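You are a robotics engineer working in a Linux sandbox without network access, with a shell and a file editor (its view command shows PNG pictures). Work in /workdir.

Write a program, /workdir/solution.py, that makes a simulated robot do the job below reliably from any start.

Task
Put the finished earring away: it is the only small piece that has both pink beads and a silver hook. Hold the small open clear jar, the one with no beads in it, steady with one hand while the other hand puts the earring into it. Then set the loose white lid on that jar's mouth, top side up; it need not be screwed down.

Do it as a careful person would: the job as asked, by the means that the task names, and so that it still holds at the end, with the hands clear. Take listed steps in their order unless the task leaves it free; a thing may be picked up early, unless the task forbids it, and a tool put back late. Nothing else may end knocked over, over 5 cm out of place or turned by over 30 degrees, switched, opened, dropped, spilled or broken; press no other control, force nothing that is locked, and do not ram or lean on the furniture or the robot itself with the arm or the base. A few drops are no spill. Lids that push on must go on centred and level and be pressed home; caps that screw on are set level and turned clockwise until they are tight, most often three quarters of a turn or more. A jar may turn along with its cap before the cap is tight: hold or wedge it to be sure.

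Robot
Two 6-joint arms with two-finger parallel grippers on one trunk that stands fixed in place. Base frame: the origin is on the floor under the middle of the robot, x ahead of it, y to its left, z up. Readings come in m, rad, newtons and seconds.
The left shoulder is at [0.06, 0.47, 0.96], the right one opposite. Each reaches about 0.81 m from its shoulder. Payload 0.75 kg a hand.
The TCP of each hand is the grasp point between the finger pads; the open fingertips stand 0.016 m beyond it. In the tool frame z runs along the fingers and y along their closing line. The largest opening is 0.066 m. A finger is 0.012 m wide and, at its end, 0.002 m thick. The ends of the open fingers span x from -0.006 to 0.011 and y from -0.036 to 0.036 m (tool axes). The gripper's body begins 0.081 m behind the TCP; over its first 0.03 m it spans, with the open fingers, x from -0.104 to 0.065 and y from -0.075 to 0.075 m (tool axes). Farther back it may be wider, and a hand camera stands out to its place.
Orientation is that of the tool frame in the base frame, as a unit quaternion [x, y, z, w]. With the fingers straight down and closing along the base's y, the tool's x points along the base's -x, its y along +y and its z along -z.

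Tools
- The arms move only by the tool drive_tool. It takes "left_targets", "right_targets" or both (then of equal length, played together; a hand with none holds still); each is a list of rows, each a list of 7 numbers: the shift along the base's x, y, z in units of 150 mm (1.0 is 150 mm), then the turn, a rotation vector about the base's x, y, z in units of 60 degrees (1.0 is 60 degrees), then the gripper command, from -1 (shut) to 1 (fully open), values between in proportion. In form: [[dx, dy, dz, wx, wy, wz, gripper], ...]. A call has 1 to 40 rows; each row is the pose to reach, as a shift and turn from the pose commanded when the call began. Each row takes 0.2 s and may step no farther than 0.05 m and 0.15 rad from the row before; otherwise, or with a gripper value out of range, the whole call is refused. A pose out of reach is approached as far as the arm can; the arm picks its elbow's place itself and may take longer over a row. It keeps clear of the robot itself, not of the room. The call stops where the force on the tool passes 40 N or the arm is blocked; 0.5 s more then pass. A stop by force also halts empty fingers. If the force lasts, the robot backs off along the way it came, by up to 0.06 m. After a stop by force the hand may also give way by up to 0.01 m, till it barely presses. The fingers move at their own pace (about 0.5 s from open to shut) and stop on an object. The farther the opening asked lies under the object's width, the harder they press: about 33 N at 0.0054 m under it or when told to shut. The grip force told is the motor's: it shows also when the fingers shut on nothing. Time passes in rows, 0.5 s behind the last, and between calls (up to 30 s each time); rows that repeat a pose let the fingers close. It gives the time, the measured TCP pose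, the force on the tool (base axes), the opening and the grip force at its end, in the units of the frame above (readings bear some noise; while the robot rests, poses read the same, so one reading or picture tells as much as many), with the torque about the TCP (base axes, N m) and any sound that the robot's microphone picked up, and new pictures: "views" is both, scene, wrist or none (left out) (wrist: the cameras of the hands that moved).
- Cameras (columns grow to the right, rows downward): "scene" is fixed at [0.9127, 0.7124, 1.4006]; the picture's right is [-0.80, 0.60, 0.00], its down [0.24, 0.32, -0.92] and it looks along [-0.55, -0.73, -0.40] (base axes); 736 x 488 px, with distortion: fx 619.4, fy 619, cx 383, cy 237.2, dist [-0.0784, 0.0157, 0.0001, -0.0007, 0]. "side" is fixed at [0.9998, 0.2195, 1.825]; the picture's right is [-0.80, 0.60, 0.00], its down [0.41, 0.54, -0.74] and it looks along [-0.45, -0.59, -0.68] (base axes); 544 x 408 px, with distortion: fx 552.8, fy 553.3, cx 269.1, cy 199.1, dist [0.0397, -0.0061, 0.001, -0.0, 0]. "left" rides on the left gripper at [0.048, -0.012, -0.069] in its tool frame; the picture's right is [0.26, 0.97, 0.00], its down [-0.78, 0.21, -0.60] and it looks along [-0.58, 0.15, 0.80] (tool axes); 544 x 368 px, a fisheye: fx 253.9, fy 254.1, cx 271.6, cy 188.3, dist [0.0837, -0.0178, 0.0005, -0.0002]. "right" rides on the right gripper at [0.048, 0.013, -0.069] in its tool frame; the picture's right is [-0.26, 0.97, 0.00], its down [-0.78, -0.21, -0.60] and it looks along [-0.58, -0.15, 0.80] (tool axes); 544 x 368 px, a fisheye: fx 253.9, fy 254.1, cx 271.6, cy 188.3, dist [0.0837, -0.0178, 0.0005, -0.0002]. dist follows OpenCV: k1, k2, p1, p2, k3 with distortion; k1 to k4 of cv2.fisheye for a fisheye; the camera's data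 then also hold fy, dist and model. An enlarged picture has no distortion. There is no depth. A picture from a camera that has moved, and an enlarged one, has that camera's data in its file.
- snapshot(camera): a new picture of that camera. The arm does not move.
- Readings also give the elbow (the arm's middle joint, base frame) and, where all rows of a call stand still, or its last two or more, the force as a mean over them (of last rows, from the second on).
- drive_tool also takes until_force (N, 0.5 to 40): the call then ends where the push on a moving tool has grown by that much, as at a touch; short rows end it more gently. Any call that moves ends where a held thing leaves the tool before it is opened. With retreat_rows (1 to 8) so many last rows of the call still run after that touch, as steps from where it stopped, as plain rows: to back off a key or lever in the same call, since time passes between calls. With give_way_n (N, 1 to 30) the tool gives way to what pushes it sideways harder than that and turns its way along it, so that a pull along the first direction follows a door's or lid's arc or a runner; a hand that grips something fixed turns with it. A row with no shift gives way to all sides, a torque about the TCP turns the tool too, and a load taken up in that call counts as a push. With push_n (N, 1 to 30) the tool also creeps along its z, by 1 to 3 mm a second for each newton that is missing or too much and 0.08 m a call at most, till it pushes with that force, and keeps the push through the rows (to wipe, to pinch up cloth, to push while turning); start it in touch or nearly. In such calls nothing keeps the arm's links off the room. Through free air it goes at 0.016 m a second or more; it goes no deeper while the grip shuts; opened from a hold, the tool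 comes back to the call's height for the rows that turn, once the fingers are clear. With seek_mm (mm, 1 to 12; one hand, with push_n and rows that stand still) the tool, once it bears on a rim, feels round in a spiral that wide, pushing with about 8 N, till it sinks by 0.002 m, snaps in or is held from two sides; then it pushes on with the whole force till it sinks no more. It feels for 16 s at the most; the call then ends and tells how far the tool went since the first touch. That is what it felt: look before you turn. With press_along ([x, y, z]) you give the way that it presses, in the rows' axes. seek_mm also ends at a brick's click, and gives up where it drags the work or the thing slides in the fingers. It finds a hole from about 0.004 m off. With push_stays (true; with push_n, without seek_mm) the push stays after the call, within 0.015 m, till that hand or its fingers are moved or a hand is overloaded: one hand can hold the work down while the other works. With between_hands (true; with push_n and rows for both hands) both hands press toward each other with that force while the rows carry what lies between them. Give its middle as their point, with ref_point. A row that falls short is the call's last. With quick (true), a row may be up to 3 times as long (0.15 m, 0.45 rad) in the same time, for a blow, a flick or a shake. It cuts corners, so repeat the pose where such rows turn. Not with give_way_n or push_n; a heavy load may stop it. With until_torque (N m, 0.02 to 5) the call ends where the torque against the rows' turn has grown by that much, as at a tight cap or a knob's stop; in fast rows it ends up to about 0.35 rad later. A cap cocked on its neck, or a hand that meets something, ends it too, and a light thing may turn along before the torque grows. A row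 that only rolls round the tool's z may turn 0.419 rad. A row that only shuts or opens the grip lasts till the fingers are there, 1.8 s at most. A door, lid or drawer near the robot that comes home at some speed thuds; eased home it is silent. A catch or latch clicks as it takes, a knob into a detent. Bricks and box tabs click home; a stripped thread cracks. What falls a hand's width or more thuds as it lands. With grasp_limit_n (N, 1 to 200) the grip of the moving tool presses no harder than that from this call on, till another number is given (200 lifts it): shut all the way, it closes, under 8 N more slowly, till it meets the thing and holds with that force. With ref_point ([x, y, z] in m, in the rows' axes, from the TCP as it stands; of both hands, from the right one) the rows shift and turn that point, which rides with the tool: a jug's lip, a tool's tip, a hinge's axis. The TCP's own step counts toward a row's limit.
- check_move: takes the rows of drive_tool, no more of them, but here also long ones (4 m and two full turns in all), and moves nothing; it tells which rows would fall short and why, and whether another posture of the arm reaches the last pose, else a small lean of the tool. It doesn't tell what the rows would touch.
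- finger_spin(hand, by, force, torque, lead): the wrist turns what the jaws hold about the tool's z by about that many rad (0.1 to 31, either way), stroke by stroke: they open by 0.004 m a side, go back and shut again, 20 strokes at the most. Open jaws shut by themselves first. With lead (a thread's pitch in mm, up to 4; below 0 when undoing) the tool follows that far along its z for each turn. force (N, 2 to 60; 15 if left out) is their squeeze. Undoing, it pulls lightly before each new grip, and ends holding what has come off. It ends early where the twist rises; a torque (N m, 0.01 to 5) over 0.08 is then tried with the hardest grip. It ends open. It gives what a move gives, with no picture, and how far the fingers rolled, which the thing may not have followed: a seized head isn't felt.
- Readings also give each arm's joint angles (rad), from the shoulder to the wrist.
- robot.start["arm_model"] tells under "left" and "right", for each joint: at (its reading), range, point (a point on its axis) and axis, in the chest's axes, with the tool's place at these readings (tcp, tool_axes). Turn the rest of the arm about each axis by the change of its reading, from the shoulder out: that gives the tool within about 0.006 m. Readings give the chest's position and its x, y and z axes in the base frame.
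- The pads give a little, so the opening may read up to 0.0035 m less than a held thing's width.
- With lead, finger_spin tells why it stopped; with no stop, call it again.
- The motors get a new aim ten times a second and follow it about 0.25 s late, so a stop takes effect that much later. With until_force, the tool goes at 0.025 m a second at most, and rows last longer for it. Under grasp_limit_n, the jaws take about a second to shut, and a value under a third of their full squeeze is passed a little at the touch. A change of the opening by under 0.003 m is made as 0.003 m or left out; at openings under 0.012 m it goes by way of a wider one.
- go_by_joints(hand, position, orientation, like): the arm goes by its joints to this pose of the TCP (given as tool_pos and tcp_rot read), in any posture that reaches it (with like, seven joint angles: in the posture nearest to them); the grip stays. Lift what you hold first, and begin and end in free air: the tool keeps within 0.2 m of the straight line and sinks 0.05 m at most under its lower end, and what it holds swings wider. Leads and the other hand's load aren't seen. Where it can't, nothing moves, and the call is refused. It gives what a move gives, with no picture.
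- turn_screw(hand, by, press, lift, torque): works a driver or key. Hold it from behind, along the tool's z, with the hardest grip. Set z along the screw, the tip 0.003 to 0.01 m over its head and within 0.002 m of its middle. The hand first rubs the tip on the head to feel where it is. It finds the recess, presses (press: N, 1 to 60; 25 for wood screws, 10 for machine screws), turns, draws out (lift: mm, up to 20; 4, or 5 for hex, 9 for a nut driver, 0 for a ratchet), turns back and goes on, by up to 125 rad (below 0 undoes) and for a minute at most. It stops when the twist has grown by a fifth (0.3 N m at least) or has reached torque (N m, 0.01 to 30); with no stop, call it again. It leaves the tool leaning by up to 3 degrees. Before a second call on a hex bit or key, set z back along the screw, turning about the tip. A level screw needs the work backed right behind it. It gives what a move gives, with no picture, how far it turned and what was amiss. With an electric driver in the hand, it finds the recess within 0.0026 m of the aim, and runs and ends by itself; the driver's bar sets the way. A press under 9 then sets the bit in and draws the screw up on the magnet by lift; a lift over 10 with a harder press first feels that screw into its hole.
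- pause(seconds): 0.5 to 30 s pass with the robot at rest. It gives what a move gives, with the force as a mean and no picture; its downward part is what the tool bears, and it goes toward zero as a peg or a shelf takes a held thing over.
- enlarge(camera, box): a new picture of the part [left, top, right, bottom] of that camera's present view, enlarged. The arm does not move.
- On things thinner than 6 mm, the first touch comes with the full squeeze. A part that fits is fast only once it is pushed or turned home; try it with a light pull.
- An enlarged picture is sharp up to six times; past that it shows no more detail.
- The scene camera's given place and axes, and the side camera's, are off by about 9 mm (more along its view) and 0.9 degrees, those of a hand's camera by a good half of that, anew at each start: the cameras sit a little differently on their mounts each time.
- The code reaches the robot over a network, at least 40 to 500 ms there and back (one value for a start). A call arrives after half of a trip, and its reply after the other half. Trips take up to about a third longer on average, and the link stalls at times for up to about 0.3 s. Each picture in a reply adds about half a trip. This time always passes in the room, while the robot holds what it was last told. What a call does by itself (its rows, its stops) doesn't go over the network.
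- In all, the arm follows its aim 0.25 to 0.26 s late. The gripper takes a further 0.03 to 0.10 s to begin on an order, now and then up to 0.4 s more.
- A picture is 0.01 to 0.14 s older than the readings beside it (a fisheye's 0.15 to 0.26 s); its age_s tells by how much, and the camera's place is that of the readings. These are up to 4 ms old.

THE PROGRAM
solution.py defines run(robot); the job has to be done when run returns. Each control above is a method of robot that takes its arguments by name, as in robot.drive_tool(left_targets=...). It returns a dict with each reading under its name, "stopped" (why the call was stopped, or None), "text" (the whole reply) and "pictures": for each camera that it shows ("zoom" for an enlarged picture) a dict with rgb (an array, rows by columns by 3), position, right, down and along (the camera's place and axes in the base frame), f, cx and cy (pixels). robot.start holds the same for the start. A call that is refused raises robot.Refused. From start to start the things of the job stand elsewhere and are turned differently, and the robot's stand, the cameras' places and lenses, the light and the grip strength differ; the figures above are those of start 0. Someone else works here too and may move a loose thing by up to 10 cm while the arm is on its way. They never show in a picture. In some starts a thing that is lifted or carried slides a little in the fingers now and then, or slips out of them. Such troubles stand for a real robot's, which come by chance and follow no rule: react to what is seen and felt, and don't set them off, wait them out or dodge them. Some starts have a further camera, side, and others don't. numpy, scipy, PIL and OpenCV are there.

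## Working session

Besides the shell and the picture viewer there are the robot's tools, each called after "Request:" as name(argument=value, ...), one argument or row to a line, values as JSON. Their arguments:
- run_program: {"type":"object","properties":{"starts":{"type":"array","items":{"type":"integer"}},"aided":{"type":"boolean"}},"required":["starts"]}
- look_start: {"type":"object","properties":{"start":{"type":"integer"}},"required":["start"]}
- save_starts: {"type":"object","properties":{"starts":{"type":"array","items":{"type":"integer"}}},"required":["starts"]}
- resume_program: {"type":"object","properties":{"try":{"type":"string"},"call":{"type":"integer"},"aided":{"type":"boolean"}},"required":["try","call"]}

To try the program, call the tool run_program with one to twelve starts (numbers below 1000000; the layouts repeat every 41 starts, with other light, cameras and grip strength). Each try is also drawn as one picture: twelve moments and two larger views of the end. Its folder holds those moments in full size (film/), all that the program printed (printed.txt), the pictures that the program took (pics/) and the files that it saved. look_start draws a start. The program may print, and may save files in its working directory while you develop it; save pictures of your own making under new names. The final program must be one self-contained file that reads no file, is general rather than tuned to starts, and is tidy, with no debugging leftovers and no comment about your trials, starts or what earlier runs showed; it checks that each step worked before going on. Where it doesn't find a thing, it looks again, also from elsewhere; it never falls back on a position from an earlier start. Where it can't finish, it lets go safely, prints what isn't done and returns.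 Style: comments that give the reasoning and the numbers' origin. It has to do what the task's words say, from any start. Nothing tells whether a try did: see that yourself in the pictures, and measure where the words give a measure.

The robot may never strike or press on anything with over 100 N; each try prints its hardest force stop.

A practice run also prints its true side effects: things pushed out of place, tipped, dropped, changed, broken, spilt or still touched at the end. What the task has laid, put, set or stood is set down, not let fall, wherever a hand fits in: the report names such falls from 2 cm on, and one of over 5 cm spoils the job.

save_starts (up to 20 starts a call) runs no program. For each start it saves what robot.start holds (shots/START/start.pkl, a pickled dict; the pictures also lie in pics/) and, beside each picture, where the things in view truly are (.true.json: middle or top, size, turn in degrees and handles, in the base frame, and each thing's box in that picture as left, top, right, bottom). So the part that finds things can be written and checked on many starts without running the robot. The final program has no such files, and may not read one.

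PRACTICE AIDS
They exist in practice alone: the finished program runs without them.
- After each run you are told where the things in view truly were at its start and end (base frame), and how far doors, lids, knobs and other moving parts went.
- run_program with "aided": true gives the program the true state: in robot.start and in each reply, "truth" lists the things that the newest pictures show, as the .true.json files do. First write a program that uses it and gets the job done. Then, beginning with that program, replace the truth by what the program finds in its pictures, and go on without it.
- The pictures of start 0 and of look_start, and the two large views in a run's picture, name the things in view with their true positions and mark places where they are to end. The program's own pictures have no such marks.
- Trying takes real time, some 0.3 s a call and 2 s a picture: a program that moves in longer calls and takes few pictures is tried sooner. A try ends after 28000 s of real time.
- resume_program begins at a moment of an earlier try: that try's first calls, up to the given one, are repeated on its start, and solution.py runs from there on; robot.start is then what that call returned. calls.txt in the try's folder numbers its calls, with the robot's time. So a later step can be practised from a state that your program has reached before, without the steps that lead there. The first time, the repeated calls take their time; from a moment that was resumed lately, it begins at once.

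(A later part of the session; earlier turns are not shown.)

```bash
        edges.append((back + depth * [-0.355, side * 0.096, -1], [1, side, 0]))
        depth = np.linspace(4, 34, 16)[:, None] * MM
        edges.append((front + [0, side * 2.2 * MM, 0] + depth * [0.207, side * 0.415, -1], [-1, -side, 0]))
    return edges


def calibrate_mount(picture, tool_position, tool_axes, width):
    """The camera's true pose in the tool frame: the one that puts the fingers' edges where its picture has them."""
    position = tool_axes.T @ (picture["position"] - tool_position)
    axes = tool_axes.T @ Rotation.from_matrix(np.transpose([picture[k] for k in ("right", "down", "along")])).as_matrix()
    view = View(picture, position, axes)
    image = cv2.GaussianBlur(view.grey, (0, 0), 0.6)
    edges = finger_edges(width)
    points = np.vstack([edge for edge, _ in edges])

    def move_camera(x):
        view.position, view.axes = position + x[:3], turn(x[3:]) @ axes

    x = np.zeros(6)
    for reach in (40, 25, 12, 5, 4):  # pixels, from coarse to fine
        move_camera(x)
        curves = [outward_normals(view, edge, edge + MM * np.array(inward)) for edge, inward in edges]
        pixels, normals = map(np.vstack, zip(*curves))
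        found, strength = find_edges(image, pixels, normals, reach)

        def misfit(x):
            # The fingers hardly tell a turn from a shift, so the turn is held to its stated half degree.
            move_camera(x)
            gaps = ((view.project(points) - found) * normals).sum(1)[strength > 6]
            return np.r_[gaps, x[:3] / 0.02, x[3:] / (0.01 if reach < 10 else 0.002)]
        x = least_squares(misfit, x, loss="cauchy", f_scale=reach / 10, x_scale=0.01).x
    move_camera(x)
    return view.position, view.axes


def finger_points(width, depths):
    """The fingers' outer corners at these depths behind the tips, in the tool frame. They taper as in finger_edges."""
    return TIPS + [(x, side * (width / 2 + 2.2 * MM + 0.415 * min(depth, 0.06)), -depth)
                   for depth in depths for side in (1, -1)
                   for x in (-TIP_HALF - 0.42 * min(depth, 0.06), TIP_HALF + 0.207 * depth)]


def hand_points(width):
    """The hand's outline from the tips back, in the tool frame: fingers, rail, camera, motor and wrist."""
    rail = [(x, y, depth) for x in (-0.025, 0.04) for y in np.linspace(-0.075, 0.075, 7) for depth in (0.088, 0.115)]
    profile = (0.048, 0.08), (0.065, 0.09), (0.065, 0.12), (-0.055, 0.095), (-0.075, 0.104), (-0.093, 0.113), \
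        (-0.104, 0.133)  # the body's stated bounds, with its shape taken from pictures
    body = [(x, y, depth) for y in (-0.022, 0, 0.022) for x, depth in profile]
    wrist = [(*0.04 * heading(angle)[:2], depth) for angle in ANGLES[::15] for depth in (0.15, 0.19, 0.23)]
    behind = np.array(rail + body + wrist) * [1, 1, -1] + [0, 0, TIPS[2]]
    return np.vstack([finger_points(width, np.linspace(0, 0.088, 9)), behind])


def clearance(points, posts):
    """The least distance from upright posts (top, radius) and from the robot's platform (to x 0.16, up to z 0.87)."""
    gaps = [np.hypot(np.maximum(0, points[:, 0] - 0.16), np.maximum(0, points[:, 2] - 0.87)).min()]
    for top, radius in posts:
        aside = np.linalg.norm(points[:, :2] - top[:2], axis=1) - radius
        gaps.append(np.hypot(np.maximum(0, aside), np.maximum(0, points[:, 2] - top[2])).min())
    return min(gaps)


def stance(facing, lean=0.0, sway=0.0):
    """Tool axes, fingers down, with the camera's side toward the bearing `facing`; the hand leans to that side."""
    return about(2, facing) @ about(0, sway) @ about(1, lean) @ np.diag([1.0, -1.0, -1.0])


# ======================================================= Seeing the jar and the lid

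Fit = namedtuple("Fit", "centre axis quality seen")  # the shares of the outline that match, and that are in sight


def round_candidates(view, image, thing, around, wide):
    """(score, centre, axis) of circles like the thing's, the best first. Their size tells how near they are."""
    if wide:
        half, step, tilts, scales = 0.3, MM, [0], 1.07 ** np.arange(-2, 3)
    else:  # the hand may be tilted 6 degrees against its reading
        half, step, tilts, scales = 0.08, 0.6 * MM, [-0.1, 0, 0.1], 1.06 ** np.arange(-5, 6)
    ticks = np.arange(-int(0.033 / step), int(0.033 / step) + 1) * step
    offsets = ticks + 1j * ticks[:, None]
    kernels = []
    for scale in scales:
        kernel = 0
        for edge in thing.edges:
            band = np.exp(-0.5 * ((abs(offsets) - scale * (edge.radius + edge.rounding)) / (0.8 * MM)) ** 2)
            kernel += edge.sign * band / band.sum() / len(thing.edges)
        kernels.append(kernel * np.exp(1j * np.angle(offsets)))
    found = []
    for tilt in product(tilts, tilts, [0]):
        top = TopView(view, around, half, step, turn(tilt))
        gy, gx = map(np.nan_to_num, np.gradient(cv2.GaussianBlur(top.of(image), (0, 0), 0.7)))
        slope = np.hypot(gx, gy)
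        # White on white gives faint edges, so any slope over about 1 % a millimetre counts in full.
        field = slope / (slope + 0.012 * step / MM) * np.exp(1j * np.arctan2(gy, gx))
        scores = [sum(cv2.filter2D(np.float32(part(field)), -1, np.float32(part(kernel)))
                      for part in (np.real, np.imag)) for kernel in kernels]
        score, which = np.max(scores, 0), np.argmax(scores, 0)
        for peak in zip(*np.nonzero((score == ndimage.maximum_filter(score, int(0.012 / step))) & (score > 0.04))):
            centre = view.position + (top.points[peak] - view.position) / scales[which[peak]]
            found.append((score[peak], centre, turn(tilt) @ UP))
    return sorted(found, key=lambda candidate: -candidate[0])


def circle_edges(view, image, circle, edge, reach):
    """Where the picture has a circle's edge: (pixels, normals, strength a millimetre, pixels a metre across it)."""
    pixels, outward = outward_normals(view, circle, circle.mean(0))
    across = unit(np.cross(np.gradient(circle, axis=0), circle - view.position))
    scale = np.abs(((view.project(circle + 0.1 * MM * across) - pixels) * outward).sum(1)) / (0.1 * MM)
    shift = outward * (edge.rounding * scale)[:, None]
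    found, rise = find_edges(image, pixels + shift, outward, max(1.5, reach * scale.mean()), edge.sign)
    return found - shift, outward, rise * scale * MM, scale


def fit_round(view, image, thing, centre, axis, tilt_doubt=0.05, pinned=np.zeros(3), search=2.5 * MM):
    """Moves and tilts the thing until its circles lie on the picture's edges, but not along or toward `pinned`."""
    rays = spokes(axis)
    frame = np.array([rays[0], np.cross(axis, rays[0])])
    near = np.where(rays @ unit(view.position - centre) > 0.2, 1, -1)
    used = np.concatenate([near * edge.half >= 0 for edge in thing.edges])

    def circles(x):
        tilt = turn(x[3:] @ frame)
        return [x[:3] + (edge.radius * rays + edge.height * axis) @ tilt.T for edge in thing.edges]

    def gaps(x):
        return ((view.project(np.vstack(circles(x))[used]) - found) * normals).sum(1) / scales

    def misfit(x):
        held = (x[:3] - centre) @ pinned / (0.5 * MM), np.cross(x[3:] @ frame, axis) @ pinned / 0.02
        edges = weight * np.arcsinh(gaps(x) / (reach / 5)) / 2  # stray edges count for little
        return np.r_[edges, x[3:] / tilt_doubt, (x[:3] - start[:3]) / 0.02, held]

    start = np.r_[centre, 0, 0]
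    for reach in np.geomspace(search, 0.8 * MM, 4):
        parts = [circle_edges(view, image, circle, edge, reach) for circle, edge in zip(circles(start), thing.edges)]
        found, normals, strength, scales = (np.concatenate(part)[used] for part in zip(*parts))
        seen, strength = np.isfinite(strength), np.nan_to_num(strength)
        weight = np.clip(strength / max(np.percentile(strength, 75), 0.02), 0, 1)
        start = least_squares(misfit, start, x_scale=0.01, loss="soft_l1", f_scale=0.5, max_nfev=12).x
    # An edge matches within 0.3 mm or half a pixel, and in full from a step of 3 % a millimetre on.
    match = (np.abs(gaps(start)) < max(0.3 * MM, 0.5 / scales.mean())) * np.clip(strength / 0.03, 0, 1)
    return Fit(start[:3], turn(start[3:] @ frame) @ axis, match.sum() / max(seen.sum(), 0.6 * len(seen)), seen.mean())


def best_fit(view, image, thing, guesses, **options):
    return max((fit_round(view, image, thing, *guess, **options) for guess in guesses), key=lambda fit: fit.quality)


def is_flat(view, image, fit):
    """True if nothing stands out within the circle: a lid's top, unlike a dish, a jar or the lid's hollow side."""
    values = sample(image, view.project(fit.centre + np.arange(2, 19, 2)[:, None, None] * MM * spokes(fit.axis)))
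    return np.mean(np.abs(np.diff(values, axis=0)) > 0.032) < 0.1


def close_fit(view, thing, around, hidden=()):
    """The jar or the lid in a close picture; None unless more than half of its outline matches, at about that height."""
    image = view.brightness(hidden)
    guesses = [guess for _, *guess in round_candidates(view, image, thing, around, wide=False)]
    fits = [fit_round(view, image, thing, *guess) for guess in guesses[:4]]
    if thing is JAR and all(fit.quality < 0.8 for fit in fits):
        fits += [fit_round(view, image, JAR_AND_RIM, *guess) for guess in guesses[:10]]
    fits = [fit for fit in fits if abs(fit.centre[2] - around[2]) < 0.03
            and (fit.quality > 0.52 if thing is JAR else fit.quality > 0.6 and is_flat(view, image, fit))]
    return max(fits, key=lambda fit: fit.quality, default=None)


def plumb(fit, point):
    """The middle of an upright thing, as a hand with this point has to go to it.

    The thing's tilt in the picture is truly the hand's own error; turning it back about the hand takes the error out.
    """
    return point + turn(np.cross(fit.axis, UP)) @ (fit.centre - point)


# ======================================================= Seeing the earring

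def pink_spots(view, around, half):
    """(centre, bearing of the long axis, area times pinkness) of the bead-sized pink spots on the level of `around`."""
    top = TopView(view, around, half, MM if half > 0.07 else 0.25 * MM)
    pink = np.nan_to_num(top.of(view.pinkness()))
    labels, _ = ndimage.label(pink > 0.03)  # just over the pictures' grain
    spots = []
    for number, box in enumerate(ndimage.find_objects(labels), 1):
        values = np.where(labels[box] == number, pink[box], 0)
        inside = values > 0.45 * values.max()
        area = inside.sum() * top.step ** 2
        if 15 * MM ** 2 < area < 150 * MM ** 2 and values.max() > 0.045:
            points = top.points[box][inside]
            long_axis = np.linalg.eigh(np.cov(points[:, :2].T))[1][:, 1]
            spots.append((points.mean(0), bearing(long_axis), area * values.max()))
    return spots


def pink_amount(view, body):
    """Area times pinkness, as for the spots, within the outline of a convex body."""
    pink = view.pinkness() * view.silhouette(body)
    return pink[pink > 0.04].sum() * (np.linalg.norm(body.mean(0) - view.position) / view.f[0]) ** 2


def wire_map(view, top, hidden):
    """From 0 to 1, how near a thin line is; silver wire shows darker or brighter than the bench."""
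    grey = cv2.GaussianBlur(np.log(np.nan_to_num(top.of(view.grey)) + 5).astype(np.float32), (0, 0), 1.0)
    disc = cv2.getStructuringElement(cv2.MORPH_ELLIPSE, (11, 11))  # 2 mm, wider than the wire
    ridge = np.maximum(*(cv2.morphologyEx(grey, kind, disc) for kind in (cv2.MORPH_BLACKHAT, cv2.MORPH_TOPHAT)))
    ridge = np.clip((ridge - 2 * np.median(ridge)) / 0.1, 0, 1) * np.isfinite(top.of(view.brightness(hidden)))
    return cv2.GaussianBlur(cv2.dilate(ridge, np.ones((5, 5))), (0, 0), 2.0)


def fit_hook(view, centre, angle, hidden):
    """Tries the hook at both ends of the beads, bent to either side and swung to every angle.

    Gives the share of it that lies on wire, the share of wire in its surroundings (clutter matches any hook), the
    bearing from the beads to the hook, and the side that the hook bends to.
    """
    top = TopView(view, centre - 2 * MM * UP, 0.045, 0.2 * MM)
    lines = wire_map(view, top, hidden)

    def on_wire(points):
        cells = (np.rint(part / top.step).astype(int) + top.middle for part in (points.imag, points.real))
        return lines[tuple(np.clip(cell, 0, 2 * top.middle) for cell in cells)]

    def grid(ticks):
        return (ticks + 1j * ticks[:, None]).ravel()

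    lengths = np.r_[0, np.cumsum(abs(np.diff(HOOK)))]
    swings = np.exp(1j * np.arange(-130, 131, 2)[:, None] * DEG)
    hooks = PIVOT + np.interp(np.linspace(2 * MM, lengths[-1], 50), lengths, HOOK) * swings
    shifts = grid(np.linspace(-1.4, 1.4, 5) * MM)[:, None, None]
    fits = []
    for end, side, scale in product((angle, angle + np.pi), (1, -1), (0.93, 1.0, 1.07)):
        wires = ((scale * (hooks if side > 0 else hooks.conj()) + shifts) * np.exp(1j * end)).reshape(-1, 50)
        cover = on_wire(wires).mean(1)
        fits.append((cover.max(), end, side, wires[cover.argmax()]))
    cover, end, side, wire = max(fits, key=lambda fit: fit[0])
    around = grid(np.arange(-40, 41) * MM)
    beads = np.linspace(-9, 8, 9) * MM * np.exp(1j * end)
    distance = np.minimum(abs(around[:, None] - wire).min(1), abs(around[:, None] - beads).min(1) - 2 * MM)
    return cover, on_wire(around[(3 * MM < distance) & (distance < 8 * MM)]).mean(), end, side


def sightings(view):
    """For each thing, (likeness, place) of what looks like it in a wide picture. Only a close look makes sure."""
    middle = view.on_level(view.position + view.axes @ [0, -0.3, 1], BENCH)  # the fingers fill the picture's foot
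    image = view.brightness()

    def rounds(thing):
        around = middle + thing.height * UP
        fits = [(score, fit_round(view, image, thing, *guess))
                for score, *guess in round_candidates(view, image, thing, around, wide=True)[:7]]
        return [(score * fit.quality, view.on_level(fit.centre, around[2]))
                for score, fit in fits if abs(fit.centre[2] - around[2]) < 0.045]

    def without(found, least, rivals, most):
        return [(likeness, place) for likeness, place in found if likeness > least
                and not any(rival > most and apart(place, other) < 0.04 for rival, other in rivals)]

    # Ring and lid are equally wide, so each is dropped where the other matches well. The earring's pink comes to about
    # 5.3 square millimetres, and it lies alone, unlike the beads in a dish.
    jars, lids = rounds(JAR), rounds(LID)
    spots = pink_spots(view, middle + BEAD * UP, 0.3)
    earrings = [(np.exp(-abs(np.log(amount / (5.3 * MM ** 2)))) / sum(apart(centre, p) < 0.1 for p, *_ in spots), centre)
                for centre, _, amount in spots if amount > 2 * MM ** 2]
    return {"jar": without(jars, 0.09, lids, 0.5), "lid": without(lids, 0.25, jars, 0.2), "earring": earrings}


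# ======================================================= An arm

# A held thing in the tool frame: its place (the earring's is its loop) and its axis. For the earring, also the side to
# which the hook's tail hangs; for the lid, the hand's lean against it.
Grasp = namedtuple("Grasp", "point axis across lean", defaults=[None] * 3)


class Arm:
    """Moves one arm to the millimetre in spite of its soft joints, and takes its pictures."""

    def __init__(self, robot, side):
        self.robot, self.side = robot, side
        model = robot.start["arm_model"][side]
        shoulder, elbow, wrist = (np.array(model["point"][k]) for k in (1, 3, 5))
        self.shoulder = shoulder + robot.start["chest position"]
        self.outward = np.sign(shoulder[1])
        self.upper, self.fore, self.hand = map(np.linalg.norm, (elbow - shoulder, wrist - elbow, model["tcp"] - wrist))
        self.read(robot.start)
        self.aim = self.position, self.axes  # the pose last commanded
        self.lag = np.array([-SLACK, SLACK])  # command less reading, after a joint has moved down, and up
        self.opening = self.width  # the opening to command
        self.load, self.grasp = None, None  # the name of what is held, and how
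        self.origins = {}  # the poses in which things were taken off the bench
        self.first_picture = robot.start["pictures"][side]
        self.mount = calibrate_mount(self.first_picture, self.position, self.axes, self.width)

    def read(self, reply):
        self.position = np.array(reply[self.side + "_tool_pos"])
        self.axes = Rotation.from_quat(reply[self.side + "_tcp_rot"]).as_matrix()
        self.width = reply[self.side + "_gripper_width"]
        self.q = self.joints(self.position, self.axes)

    def at(self, point):
        """Where a point of the tool frame is."""
        return self.position + self.axes @ point

    # ---- Kinematics

    def joints(self, position, axes):
        """With the elbow up: the arm's bearing, the upper arm's rise, the elbow's bend; the wrist's roll, bend, roll."""
        wrist = position - self.hand * axes[:, 2] - self.shoulder
        span = np.linalg.norm(wrist)
        swing, rise = bearing(wrist), np.arcsin(wrist[2] / span)
        upper, fore = (np.arccos(np.clip((a * a + span * span - b * b) / (2 * a * span), -1, 1))
                       for a, b in ((self.upper, self.fore), (self.fore, self.upper)))
        m = (about(2, swing) @ about(1, np.pi / 2 - rise + fore)).T @ axes
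        return np.array([swing, rise + upper, upper + fore,
                         bearing(m[:, 2]), np.arccos(np.clip(m[2, 2], -1, 1)), np.arctan2(m[2, 1], -m[2, 0])])

    def pose(self, q):
        upper, fore = (about(2, q[0]) @ about(1, np.pi / 2 - rise) for rise in (q[1], q[1] - q[2]))
        axes = fore @ about(2, q[3]) @ about(1, q[4]) @ about(2, q[5])
        return self.shoulder + self.upper * upper[:, 2] + self.fore * fore[:, 2] + self.hand * axes[:, 2], axes

    def strain(self, position, axes, rise=0.0, margin=0.2):
        """A cost of the pose and of the way up from it: for joints near their limits, and for a stretched elbow."""
        q = np.array([self.joints(position + h * UP, axes) for h in np.linspace(0, rise, 3 if rise else 1)])
        if np.ptp(q, axis=0).max() > 1.2:  # the wrist would flip on the way
            return np.inf
        spare = min((q - LIMITS[0]).min(), (LIMITS[1] - q).min())
        return shortfall(spare, margin, 0.03) + 3 * shortfall(q[0, 2], 0.95, 0.3)

    def twist(self, position, axes):
        """How far the wrist is rolled."""
        return np.abs(self.joints(position, axes)[[3, 5]]).sum()

    # ---- Moving

    def drive(self, poses, **options):
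        """Commands the poses, in rows just under drive_tool's limits of 0.05 m and 0.15 rad, 40 to a call."""
        path = [self.aim]
        for position, axes in poses:
            shift, twist = position - path[-1][0], rotvec(axes @ path[-1][1].T)
            count = int(max(np.linalg.norm(shift) / 0.045, np.linalg.norm(twist) / 0.14)) + 1
            path += [(position - k / count * shift, turn(-k / count * twist) @ axes) for k in reversed(range(count))]
        grip = np.clip(2 * self.opening / OPEN - 1, -1, 1)
        for first in range(1, len(path), 40):
            part = path[first:first + 40]
            rows = [np.r_[(position - self.aim[0]) / 0.15, rotvec(axes @ self.aim[1].T) / (60 * DEG), grip].tolist()
                    for position, axes in part]
            reply = self.robot.drive_tool(**{self.side + "_targets": rows}, **options)
            self.read(reply)
            self.aim = part[-1]
            reason = reply["stopped"] or next((key for key in reply if "out of reach" in key), None)
            if reason:
                self.aim = self.pose(self.q + self.lag.mean(0))
                raise Trouble(f"the {self.side} hand was stopped: {reason}")

    def follow(self, path, free=True):
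        """Goes through joint positions, commanding each joint ahead by its lag in the way that it moves.

        A move that ends in `free` air then takes that lead back, so that the arm doesn't creep on, and what it missed
        by corrects the lags. Long moves tell of the sag, which shifts both lags; short ones more of the friction.
        """
        start, goal = self.q, path[-1]
        if (goal < LIMITS[0] - 0.1).any() or (goal > LIMITS[1]).any():
            raise Trouble(f"the {self.side} hand cannot get there")
        way, before, aims = np.zeros(6), start, []
        for q in path:
            moving = np.abs(q - before) > 0.0008  # half a millimetre at the hand
            way, before = np.where(moving, np.sign(q - before), way), np.where(moving, q, before)
            aims.append(q + self.lag.mean(0) + way * (self.lag[1] - self.lag[0]) / 2)
        aims += [aims[-1]] * 2 + ([goal + self.lag.mean(0)] if free else [])
        self.drive([self.pose(q) for q in aims])
        if free:
            far = min(1.0, np.abs(goal - start)[:3].max() / 0.1)
            miss = np.clip((0.6 + 0.4 * far) * (goal - self.q), -0.03, 0.03) * np.abs(way)
            down, up = self.lag + miss * np.where([way < 0, way > 0], 1, far)
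            band = np.clip(up - down, 1.4 * SLACK, 2.8 * SLACK)
            self.lag = np.clip(np.where(way > 0, [up - band, up], [down, down + band]), -0.08, 0.08)

    @staticmethod
    def shares(steps):
        """How much of a move is done after each row. The last row is short, so that the arm doesn't overshoot."""
        count = int(steps) + 1
        return np.r_[np.arange(1, count), count - 0.3, count] / count

    def line(self, position, axes=None, step=0.02, free=True):
        shift = position - self.position
        twist = np.zeros(3) if axes is None else rotvec(axes @ self.axes.T)
        shares = self.shares(max(np.linalg.norm(shift) / step, np.linalg.norm(twist) / 0.1))
        self.follow([self.joints(self.position + s * shift, turn(s * twist) @ self.axes) for s in shares], free)

    def swing(self, position, axes):
        """A long move by the joints, which stays within their limits; for the most part as high as its higher end."""
        change = self.joints(position, axes) - self.q
        high = max(self.position[2], position[2])
        path = []
        for s in self.shares(np.abs(change / [0.05, 0.06, 0.08, 0.12, 0.12, 0.12]).max()):
            q = self.q + s * change
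            midway, midway_axes = self.pose(q)
            midway[2] = max(midway[2], np.interp(s, [0, 0.3, 0.7, 1], [self.position[2], high, high, position[2]]))
            path.append(np.r_[self.joints(midway, midway_axes)[:3], q[3:]])
        self.follow(path)

    def place(self, point, target, axes, within=1.2 * MM, tries=3, step=0.015):
        """Brings a point of the tool to the target."""
        for _ in range(tries):
            self.line(target - axes @ point, axes, step)
            if np.linalg.norm(self.at(point) - target) < within:
                break

    def nudge(self, point, target, within=1.1 * MM):
        """The same for the last millimetres. The shoulder, whose friction is the largest, rests; the hand leans."""
        for _ in range(5):
            leant = turn(0.02 * heading(self.q[0] + np.pi / 2)) @ self.axes
            first, second = (self.joints(target - axes @ point, axes) for axes in (self.axes, leant))
            self.follow([first + (second - first) * np.clip((self.q - first)[1] / (second - first)[1], -3, 3)])
            if np.linalg.norm((self.at(point) - target) * [0.6, 0.6, 1]) < within:  # the height matters most
                break

    def sweep(self, point, distance):
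        """A slow move to the side by the first joint alone, which keeps the height exactly."""
        angle = distance / apart(self.at(point), self.shoulder)
        self.follow([self.q + [share * angle, 0, 0, 0, 0, 0] for share in np.linspace(0.2, 1, 5)])

    def touch_down(self, point, target, axes, stride=4 * MM):
        """Lowers the point, plumb over the target, until it gets there or is held up; True if it is held up.

        Friction drowns a light touch in the force reading, but the touch shows as a hand that falls behind.
        """
        height = self.at(point)[2]
        while height > target[2]:
            height -= stride
            before = self.at(point)[2]
            self.line(np.r_[target[:2], height] - axes @ point, axes, stride, free=False)
            if before - self.at(point)[2] < 0.3 * stride and self.at(point)[2] - height > 3 * MM:
                self.rest(2 * MM)
                return True
        self.rest()
        return False

    def rest(self, lift=0.0):
        """Commands the pose that the arm has, so that it presses on nothing."""
        self.drive([self.pose(self.joints(self.position + lift * UP, self.axes) + self.lag.mean(0))] * 2)

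    # ---- Gripping

    def grip(self, opening, **options):
        self.opening = opening
        self.drive([self.aim] * 4, **options)

    def take(self, name, force, grasp):
        """Shuts the fingers, and checks by their width that they hold the thing."""
        self.grip(0, grasp_limit_n=force)
        least, most = WIDTHS[name]
        if not least < self.width < most:
            self.grip(min(OPEN, most + 0.012))
            raise Trouble(f"the {name} is not in the fingers")
        self.load, self.grasp = name, grasp
        if self.position[2] < BENCH + 0.075:
            self.origins[name] = self.position, self.axes

    def release(self, opening):
        self.load = None
        self.grip(opening)

    # ---- Looking

    def vantage(self, target, axes, point, height):
        """The position with the tool's point that high over the target, and the target in sight beside the fingers."""
        eye, ray = self.mount[0] * [1, 0, 1], axes @ [-0.13, 0, 1]
        return target + ray * (height + (axes @ (eye - point))[2]) / ray[2] - axes @ eye

    def view(self, picture=None):
        """The given picture or a new one, with the camera's calibrated pose."""
        picture = picture or self.robot.snapshot(camera=self.side)["pictures"][self.side]
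        return View(picture, self.at(self.mount[0]), self.axes @ self.mount[1])

    def close_view(self, point, radius):
        """An enlarged picture round a point. It is sharp down to a box of about 80 pixels."""
        wide = self.view(self.first_picture)
        size = np.array(wide.grey.shape[::-1])
        half = np.clip(radius / np.linalg.norm(point - wide.position) * wide.f[0], 40, 150)
        middle = np.clip(wide.project(point), half, size - half)
        box = [int(v) for v in np.r_[middle - half, middle + half]]
        return self.view(self.robot.enlarge(camera=self.side, box=box)["pictures"]["zoom"])


# ======================================================= The job

def deepest(axes, loop):
    """How far from the middle of the jar's rim the fingertips go to let the earring go as low as they can.

    The opened fingers keep 2.5 mm from the neck, and the hook's loop (from the tips) stays well within the mouth.
    """
    fingers = (finger_points(11 * MM, np.arange(0, 0.04, 0.002)) - TIPS) @ axes.T
    way = level(axes[:, 2] + 0.01 * axes[:, 0])
    for depth in np.arange(14, -8, -1) * MM:
        options = []
        for shift in np.arange(-8, 9) * MM:
            points = fingers + shift * way - depth * UP
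            inward = MOUTH - np.hypot(points[:, 0], points[:, 1])
            gap = np.where(points[:, 2] < 0, inward, np.hypot(np.maximum(inward, 0), points[:, 2])).min()
            if gap > 2.5 * MM and apart(loop, -shift * way) < 9 * MM:
                options.append((-gap, shift * way - depth * UP))
        if options:
            return best(options)[0]
    return 8 * MM * UP - loop * [1, 1, 0]


class Job:
    """The steps of the job. Each goes on from the present state, so it can be started over after any trouble."""

    def __init__(self, robot):
        self.arms = [Arm(robot, "left"), Arm(robot, "right")]
        self.hints = {name: [] for name in WIDTHS}  # sightings in wide pictures
        self.place = {}  # where each thing was last seen from near, or left
        self.lifter = None  # the arm that took the jar into the air, and has to put it back
        self.empty_pink = None  # the pink in the held jar, just before the earring went to it
        self.troubles = Trouble, robot.Refused, ValueError  # ValueError: a fit that ran away
        for arm in self.arms:
            self.observe(arm.view(arm.first_picture))

    def other(self, arm):
        return self.arms[arm is self.arms[0]]

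    def holding(self, name):
        return next((arm for arm in self.arms if arm.load == name), None)

    def nearest(self, point):
        """The arm to look or work there: the nearer one, but a free one if that reaches."""
        def rank(arm):
            distance = apart(arm.shoulder, point)
            return arm.load == "jar", bool(arm.load) or distance > SHARED + 0.04, distance
        return min(self.arms, key=rank)

    def posts(self, *names):
        """Those of the round things that stand about, as obstacles."""
        return [(self.place[name] + (NECK * UP if name == "jar" else 0), 23 * MM)
                for name in names if name in self.place and not self.holding(name)]

    # ---- Getting about

    def rise(self, arm, height=CARRY):
        """Straight up to carrying height; at the jar, far enough for a dangling hook to clear the neck."""
        tips = arm.at(TIPS)
        if arm.load != "jar" and "jar" in self.place and apart(tips, self.place["jar"]) < 0.05:
            height = max(height, self.place["jar"][2] + 0.06)
        if tips[2] < height - 0.008:
            arm.line(arm.position + (height - tips[2]) * UP)

    def travel(self, arm, position, axes):
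        self.rise(arm)
        arm.swing(position, axes)

    def park(self, arm):
        """High in front of the arm's own shoulder, clear of the bench and of the other arm."""
        position = arm.shoulder + [0.27, -0.08 * arm.outward, 0.06]
        if np.linalg.norm(arm.position - position) > 0.05:
            self.travel(arm, position, stance(np.pi - 0.3 * arm.outward))

    def make_room(self, worker, point):
        """Takes the other hand out of the way. With a load it stays low and over the bench, in case that slips."""
        arm = self.other(worker)
        spot = arm.at(TIPS)
        if not arm.load:
            self.park(arm)
        elif arm.load == "jar":
            if apart(spot, point) < 0.3:
                self.carry_jar(arm, MEETING + [0, 0.22 * arm.outward, 0])
        elif apart(spot, point) < 0.19:  # each hand is 0.15 m wide
            spot[1:] = point[1] + 0.2 * arm.outward, max(spot[2], CARRY)
            stances = {lean: stance(bearing(arm.shoulder - spot), lean * DEG) for lean in range(0, 50, 5)}
            axes, = best([(lean / 20 + arm.strain(spot - axes @ TIPS, axes), axes) for lean, axes in stances.items()])
            self.travel(arm, spot - axes @ TIPS, axes)

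    def look_from(self, arm, position, axes):
        """Takes the camera there, with the fingers empty and open so that they hide little."""
        if arm.load:
            self.set_down(arm)
        self.make_room(arm, position)
        arm.opening = OPEN
        there = np.linalg.norm(position - arm.position) < 0.03 and np.linalg.norm(rotvec(axes @ arm.axes.T)) < 0.2
        if not there or arm.width < 0.06:
            self.travel(arm, position, axes)

    def hover(self, arm, point, aside=0, slant=0):
        """Looks at the point from above, turned aside and slanted by about so many degrees."""
        options = []
        for lean, facing in product(range(0, 60, 5), range(-90, 120, 30)):
            axes = stance(bearing(arm.shoulder - point) + facing * DEG, lean * DEG)
            position = arm.vantage(point, axes, TIPS, SEARCH - point[2])
            cost = abs(lean - slant) / 30 + abs(facing - aside) / 90 + arm.strain(position, axes)
            options.append((cost, position, axes))
        self.look_from(arm, *best(options))

    def set_down(self, arm):
        """Takes the load back to where it was picked up, or beside that place if the jar now stands there."""
        origin, axes = arm.origins[arm.load]
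        outline = hand_points(OPEN) @ axes.T
        spots = [origin + way * heading(angle) for way in (0, 0.02, 0.04, 0.06) for angle in ANGLES[::10]]
        position, = best([(apart(spot, origin) - 3 * min(clearance(spot + outline, self.posts("jar")), 0.02), spot)
                          for spot in spots])
        self.make_room(arm, position)
        self.travel(arm, position + 0.09 * UP, axes)
        arm.line(position + 0.015 * UP, axes)
        arm.touch_down(np.zeros(3), position - 0.015 * UP, axes)
        self.place[arm.load] = arm.at(arm.grasp.point)
        arm.release(min(OPEN, arm.width + 0.02))
        self.rise(arm)

    # ---- Finding things

    def observe(self, view):
        """Notes what a wide picture shows within the arms' reach."""
        seen = sightings(view)
        for name, found in seen.items():
            self.hints[name] += [(likeness, place) for likeness, place in found
                                 if any(apart(arm.shoulder, place) < 0.7 for arm in self.arms)]
        return seen

    def measure_round(self, arm, thing, guess, radius=0.055, hidden=()):
        fit = close_fit(arm.close_view(guess, radius), thing, guess, hidden)
        if not fit:
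            raise Trouble(f"the {thing.name} is not where it was")
        self.place[thing.name] = fit.centre
        return fit

    def measure_earring(self, arm, guess, strict=False):
        """The beads' middle, the bearing of the hook and the side that it bends to.

        A strict look tells the earring from other beads, and wants most of a hook in clean surroundings; later ones
        only follow it, while the fingers hide more and more of it.
        """
        view = arm.close_view(guess, 0.05)
        hidden = [cylinder(top, UP, radius + MM, top[2] - BENCH) for top, radius in self.posts("jar") if strict]
        fits = []
        for centre, angle, _ in pink_spots(view, guess, 0.035):
            cover, clutter, direction, side = fit_hook(view, centre, angle, hidden)
            fits.append((2.5 * clutter * strict - cover, centre, direction, side))
        if not fits or -cheapest(fits)[0] < (0.62 if strict else 0.4):
            raise Trouble("the earring is not where it was")
        self.place["earring"], direction, side = best(fits)
        return self.place["earring"], direction, side

    def spot(self, arm, name, guess):
        """The likeliest sighting within the 10 cm by which a thing may be moved, else the guess."""
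        for back in (0, 0.08):  # the fingers hide the arm's own side of the aim, so a second look goes there
            self.hover(arm, guess + back * level(arm.shoulder - guess))
            near = [(apart(place, guess) - 0.1 * likeness, place) for likeness, place in self.observe(arm.view())[name]
                    if likeness > 0.13 and apart(place, guess) < 0.13]
            if near:
                return best(near)[0]
        return guess

    def confirm(self, name, guess):
        """Makes sure of the thing at or near the guess with a close look, and measures it."""
        arm = self.nearest(guess)
        if name == "lid" and guess[2] > BENCH + JAR.height:  # it was left on the jar, but may have slid off
            with suppress(Trouble):
                self.hover(arm, guess)
                return self.measure_round(arm, LID, guess)
            guess = np.r_[guess[:2], BENCH + LID.height]
        seen = self.spot(arm, name, guess)
        self.hover(arm, seen)
        if name == "earring":
            return self.measure_earring(arm, seen, strict=True)
        if name == "lid":
            return self.measure_round(arm, LID, seen)
        for look in LOOKS:
            self.hover(arm, seen, *look)
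            fit = close_fit(arm.close_view(seen, 0.055), JAR, seen)
            # Only the open jar shows both edges of its ring, at that size and height. The readings run about 4 mm high.
            if fit and fit.quality > 0.62 and abs(fit.centre[2] - BENCH - JAR.height - 4 * MM) < 0.018:
                self.place["jar"] = fit.centre
                return fit
        raise Trouble("that is not the jar")

    def surveys(self):
        """(arm, position, axes) of views that cover both arms' reach; those of a hand with a load come last."""
        views = []
        for lean, inward, arm in product((0, 20), (50, 10, -30, -65), self.arms[::-1]):
            way = -arm.outward * inward * DEG
            if arm.load != "jar":
                views.append((arm, arm.shoulder + 0.42 * heading(way) + 0.04 * UP, stance(way + np.pi, lean * DEG)))
        return sorted(views, key=lambda view: bool(view[0].load))

    def find(self, name):
        """Looks closely at the likeliest places; while that fails, surveys the bench from one pose after another."""
        if name in self.place:
            self.hints[name] = [(np.inf, self.place.pop(name))]
        tried = []
        for survey in [None, *self.surveys()]:
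            if survey:
                self.look_from(*survey)
                self.observe(survey[0].view())
            for _ in range(2):
                hints = [hint for hint in self.hints[name] if all(apart(hint[1], place) > 0.03 for place in tried)]
                if hints:
                    tried.append(max(hints, key=lambda hint: hint[0])[1])
                    with suppress(Trouble):
                        return self.confirm(name, tried[-1])
        raise NotFound(f"the {name} was not found")

    # ---- The jar

    def plan_hold(self, arm, leans, depth):
        """Axes for a grip from the side that leaves the mouth free and points toward the other hand."""
        ring, other = self.place["jar"], self.other(arm)
        outline = hand_points(OPEN)
        options = []
        for aside, lean in product(range(-80, 85, 10), leans):
            axes = stance(bearing(arm.shoulder - ring) + aside * DEG, lean * DEG)
            position = ring - depth * UP - axes @ PADS
            cost = ((lean - leans[0]) / 10) ** 2 + (aside / 60) ** 2 + arm.strain(position, axes, 0.08)
            cost += 2 * shortfall(clearance(position + outline @ axes.T, self.posts("lid")), 0.025, 0.005)
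            if other.load == "jar":
                cost += 2 * shortfall(-level(axes[:, 2]) @ level(other.axes[:, 2]), 1, 0.9)
            elif arm is not self.lifter:
                cost += 2 * shortfall(axes[:, 2] @ level(other.shoulder - ring), 0.5, -0.3)
            options.append((cost, axes))
        return best(options)[0]

    def grip_jar(self, arm, leans, depth):
        """Closes in with two looks on the way, as the open fingers have only 10 mm to spare on each side."""
        ring, axes = self.place["jar"], self.plan_hold(arm, leans, depth)
        back = -level(axes[:, 2])
        arm.opening = OPEN
        self.travel(arm, ring + 0.06 * UP + 0.03 * back - axes @ PADS, axes)
        for offset in (0.027 * UP + 0.025 * back, -depth * UP - 0.02 * axes[:, 2]):
            ring = plumb(self.measure_round(arm, JAR, ring), arm.at(PADS))
            arm.place(PADS, ring + offset, axes, 3 * MM)
        arm.place(PADS, ring - depth * UP, axes, 1.5 * MM)
        arm.take("jar", 8, Grasp(arm.axes.T @ (ring - arm.position)))  # 8 N: ample for a small empty jar

    def back_off(self, arm):
        """Lets the jar go, and draws the fingers out along themselves."""
        arm.release(OPEN)
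        arm.line(arm.position - 0.06 * arm.axes[:, 2])
        self.rise(arm)

    def carry_jar(self, arm, ring):
        """Takes the jar to a place in the air, upright, with the hand turned toward the other arm."""
        point = arm.grasp.point
        if np.linalg.norm(arm.at(point) - ring) > 0.02:
            way = bearing(ring - arm.shoulder) - 30 * DEG * arm.outward
            axes = about(2, way - bearing(arm.axes[:, 2])) @ arm.axes
            self.rise(arm, ring[2] - 0.02)
            arm.swing(ring - axes @ point, axes)
        self.place["jar"] = arm.at(point)

    def hand_over_jar(self, giver, grip):
        self.carry_jar(giver, MEETING)
        self.grip_jar(self.other(giver), *grip)
        self.back_off(giver)

    def free_spots(self, arm):
        """(cost, shift) of the places for the jar that both arms reach well, by how far and how littered they are."""
        jar, view = self.place["jar"], arm.view()
        top = TopView(view, jar - JAR.height * UP, 0.24, 2 * MM)
        itself = top.of(view.silhouette(cylinder(jar + NECK * UP, UP, 0.027, 0.06))) > 0
        smooth = np.hypot(*np.gradient(top.of(view.brightness()))) < 0.035  # bare bench; what is hidden is not
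        litter = ndimage.uniform_filter(np.float32(~smooth & ~itself), 30)
        # A bench's edge may be anywhere, but the way between things that lie on it is bench too.
        others = [self.place[name] for name in ("lid", "earring") if name in self.place]
        between = [jar + share * (other - jar) for other in others for share in np.linspace(0, 1, 20)]
        return [(apart(spot, jar) + 2 * mess, (spot - jar) * [1, 1, 0])
                for spot, mess in zip(top.points[::4, ::4].reshape(-1, 3), litter[::4, ::4].ravel())
                if spot[0] > 0.3 and all(apart(spot, each.shoulder) < SHARED - 0.03 for each in self.arms)
                and any(apart(spot, point) < 0.035 for point in between)
                and all(apart(spot, other) > 0.075 for other in others)]

    def bring_jar(self):
        """Finds the jar, and moves it along the bench if one of the arms would have to stretch for it."""
        self.find("jar")
        arm = min(self.arms, key=lambda arm: apart(arm.shoulder, self.place["jar"]))
        if apart(self.other(arm).shoulder, self.place["jar"]) < SHARED:
            return
        self.hover(arm, self.place["jar"])
        self.measure_round(arm, JAR, self.place["jar"])
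        spots = self.free_spots(arm)
        if spots:
            self.grip_jar(arm, *BY_BODY)
            goal, axes = arm.position + best(spots)[0], arm.axes
            arm.line(arm.position + 0.018 * UP)  # over loose beads and the lid, yet no height to fall from
            arm.line(goal + 0.018 * UP, axes, 0.01)
            arm.touch_down(np.zeros(3), goal - 0.015 * UP, axes)
            self.place["jar"] = arm.at(arm.grasp.point)
            self.back_off(arm)

    def let_go_of_jar(self):
        """Leaves the jar standing on the bench, if it is held."""
        holder = self.holding("jar")
        if holder and self.lifter:
            if not self.lifter.load:
                self.hand_over_jar(holder, BY_RING)
            self.set_down(self.lifter)
            self.lifter = None
        elif holder:
            self.back_off(holder)

    # ---- The earring

    def plan_pick(self, arm, centre, direction):
        """The axes for a pinch across the beads, and the point of the fingertips that meets the bench.

        The fingers should slant 25 degrees toward the hook, so that it later hangs ahead of them.
        """
        outline = hand_points(18 * MM)
        options = []
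        for flip, lean, skew, sway in product((0, 1), range(-20, 35, 5), (0, 12, -12, 24, -24), (0, 10, -10)):
            tilt = lean if flip else -lean
            axes = stance(direction + flip * np.pi + skew * DEG, tilt * DEG, sway * DEG)
            point = TIPS + [np.clip(tilt / 25, -1, 1) * (TIP_HALF - MM), 0, 0]
            position = centre - BEAD * UP - axes @ point
            cost = ((25 - lean) / 40) ** 2 + 0.3 * flip + (skew / 20) ** 2 + (sway / 10) ** 2
            cost += arm.strain(position, axes, 0.1)
            cost += 3 * shortfall(clearance(position + outline @ axes.T, self.posts("jar", "lid")), 0.015, 0.002)
            options.append((cost, axes, point))
        return best(options)

    def pick_earring(self, arm):
        centre, planned, _ = self.find("earring")
        self.empty_pink = None
        planned_axes, point = self.plan_pick(arm, centre, planned)
        self.make_room(arm, centre)
        arm.opening = 18 * MM  # 6 mm to spare on each side of the beads
        self.travel(arm, arm.vantage(centre, planned_axes, point, 0.09), planned_axes)
        for back in (0.03, 0):
            centre, direction, _ = self.measure_earring(arm, centre)
            axes = about(2, direction - planned) @ planned_axes
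            arm.place(point, centre + 8 * MM * UP - back * axes[:, 2], axes, 2 * MM)
        centre, direction, side = self.measure_earring(arm, centre)
        # The touch gives the bench's exact height, and with it the picture gives the beads' exact place.
        for _ in range(4):
            axes = about(2, direction - planned) @ planned_axes
            if not arm.touch_down(point, centre - 0.025 * UP, axes):
                raise Trouble("the bench was not felt")
            centre, direction, side = self.measure_earring(arm, np.r_[centre[:2], arm.at(point)[2] + BEAD])
            along, across, _ = about(2, -direction) @ (centre - arm.at(point))
            if abs(along) < 1.6 * MM and abs(across) < 3.5 * MM:  # the closing fingers mend a miss across
                break
            arm.line(arm.position + 8 * MM * UP)
            arm.place(point, centre + 5 * MM * UP, axes)
        loop = point + arm.axes.T @ (BEAD * UP + PIVOT * heading(direction))
        axis, tail = (arm.axes.T @ heading(direction + angle) for angle in (0, -side * np.pi / 2))
        arm.take("earring", 12, Grasp(loop, axis, tail))  # 12 N: firm on smooth beads, a third of the full squeeze
        self.rise(arm)

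    def plan_insert(self, arm):
        """Axes with the beads pointing steeply down into the jar, and the hand clear of the one that holds it."""
        other = self.other(arm)
        outline, holder = hand_points(8 * MM), other.position + hand_points(46 * MM) @ other.axes.T
        options = []
        for facing, lean in product(range(0, 360, 10), range(-45, 50, 5)):
            axes = stance(facing * DEG, lean * DEG)
            position = self.place["jar"] + 6 * MM * UP - axes @ TIPS
            steepness = np.arcsin(-(axes @ arm.grasp.axis)[2])
            cost = (lean / 30) ** 2 + arm.strain(position, axes, 0.06) + shortfall(steepness, 45 * DEG, 10 * DEG)
            if np.isfinite(cost):
                points = position + outline @ axes.T
                gap = np.linalg.norm(points[16:, None] - holder, axis=2).min()  # all but the fingers' last 4 cm
                cost += 2 * shortfall(gap, 0.04, 0.015) + shortfall(clearance(points, []), 0.03, 0.01)
            options.append((cost, axes))
        return best(options)[0]

    def insert(self, arm):
        """Threads the dangling hook through the mouth, follows it with the fingertips and lets go."""
        ring, axes, (loop, _, tail, _) = self.place["jar"], self.plan_insert(arm), arm.grasp
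        hook = loop + 4.5 * MM * tail  # hanging, the hook's tail stands out 14 mm to one side, its bow 5 mm to the other
        self.travel(arm, arm.vantage(ring, axes, hook, 0.08) + 0.02 * level(arm.shoulder - ring), axes)
        for height in (0.08, 0.043):  # the two arms disagree by up to 2 cm, so this hand measures for itself
            arm.line(arm.vantage(ring, axes, hook, height), axes)
            ring = plumb(self.measure_round(arm, JAR, ring), arm.at(hook))
        rim = ring + NECK * UP
        arm.place(hook, rim + 29 * MM * UP, axes)  # the hook's length
        arm.place(hook, rim + 8 * MM * UP, axes, 2 * MM, step=6 * MM)
        end = rim + deepest(axes, axes @ (loop - TIPS)) + MM * axes @ tail
        arm.place(TIPS, end, axes, 2 * MM, tries=2, step=5 * MM)
        arm.release(11 * MM)
        arm.line(arm.position + 0.05 * UP)

    def pink_in_jar(self, holder):
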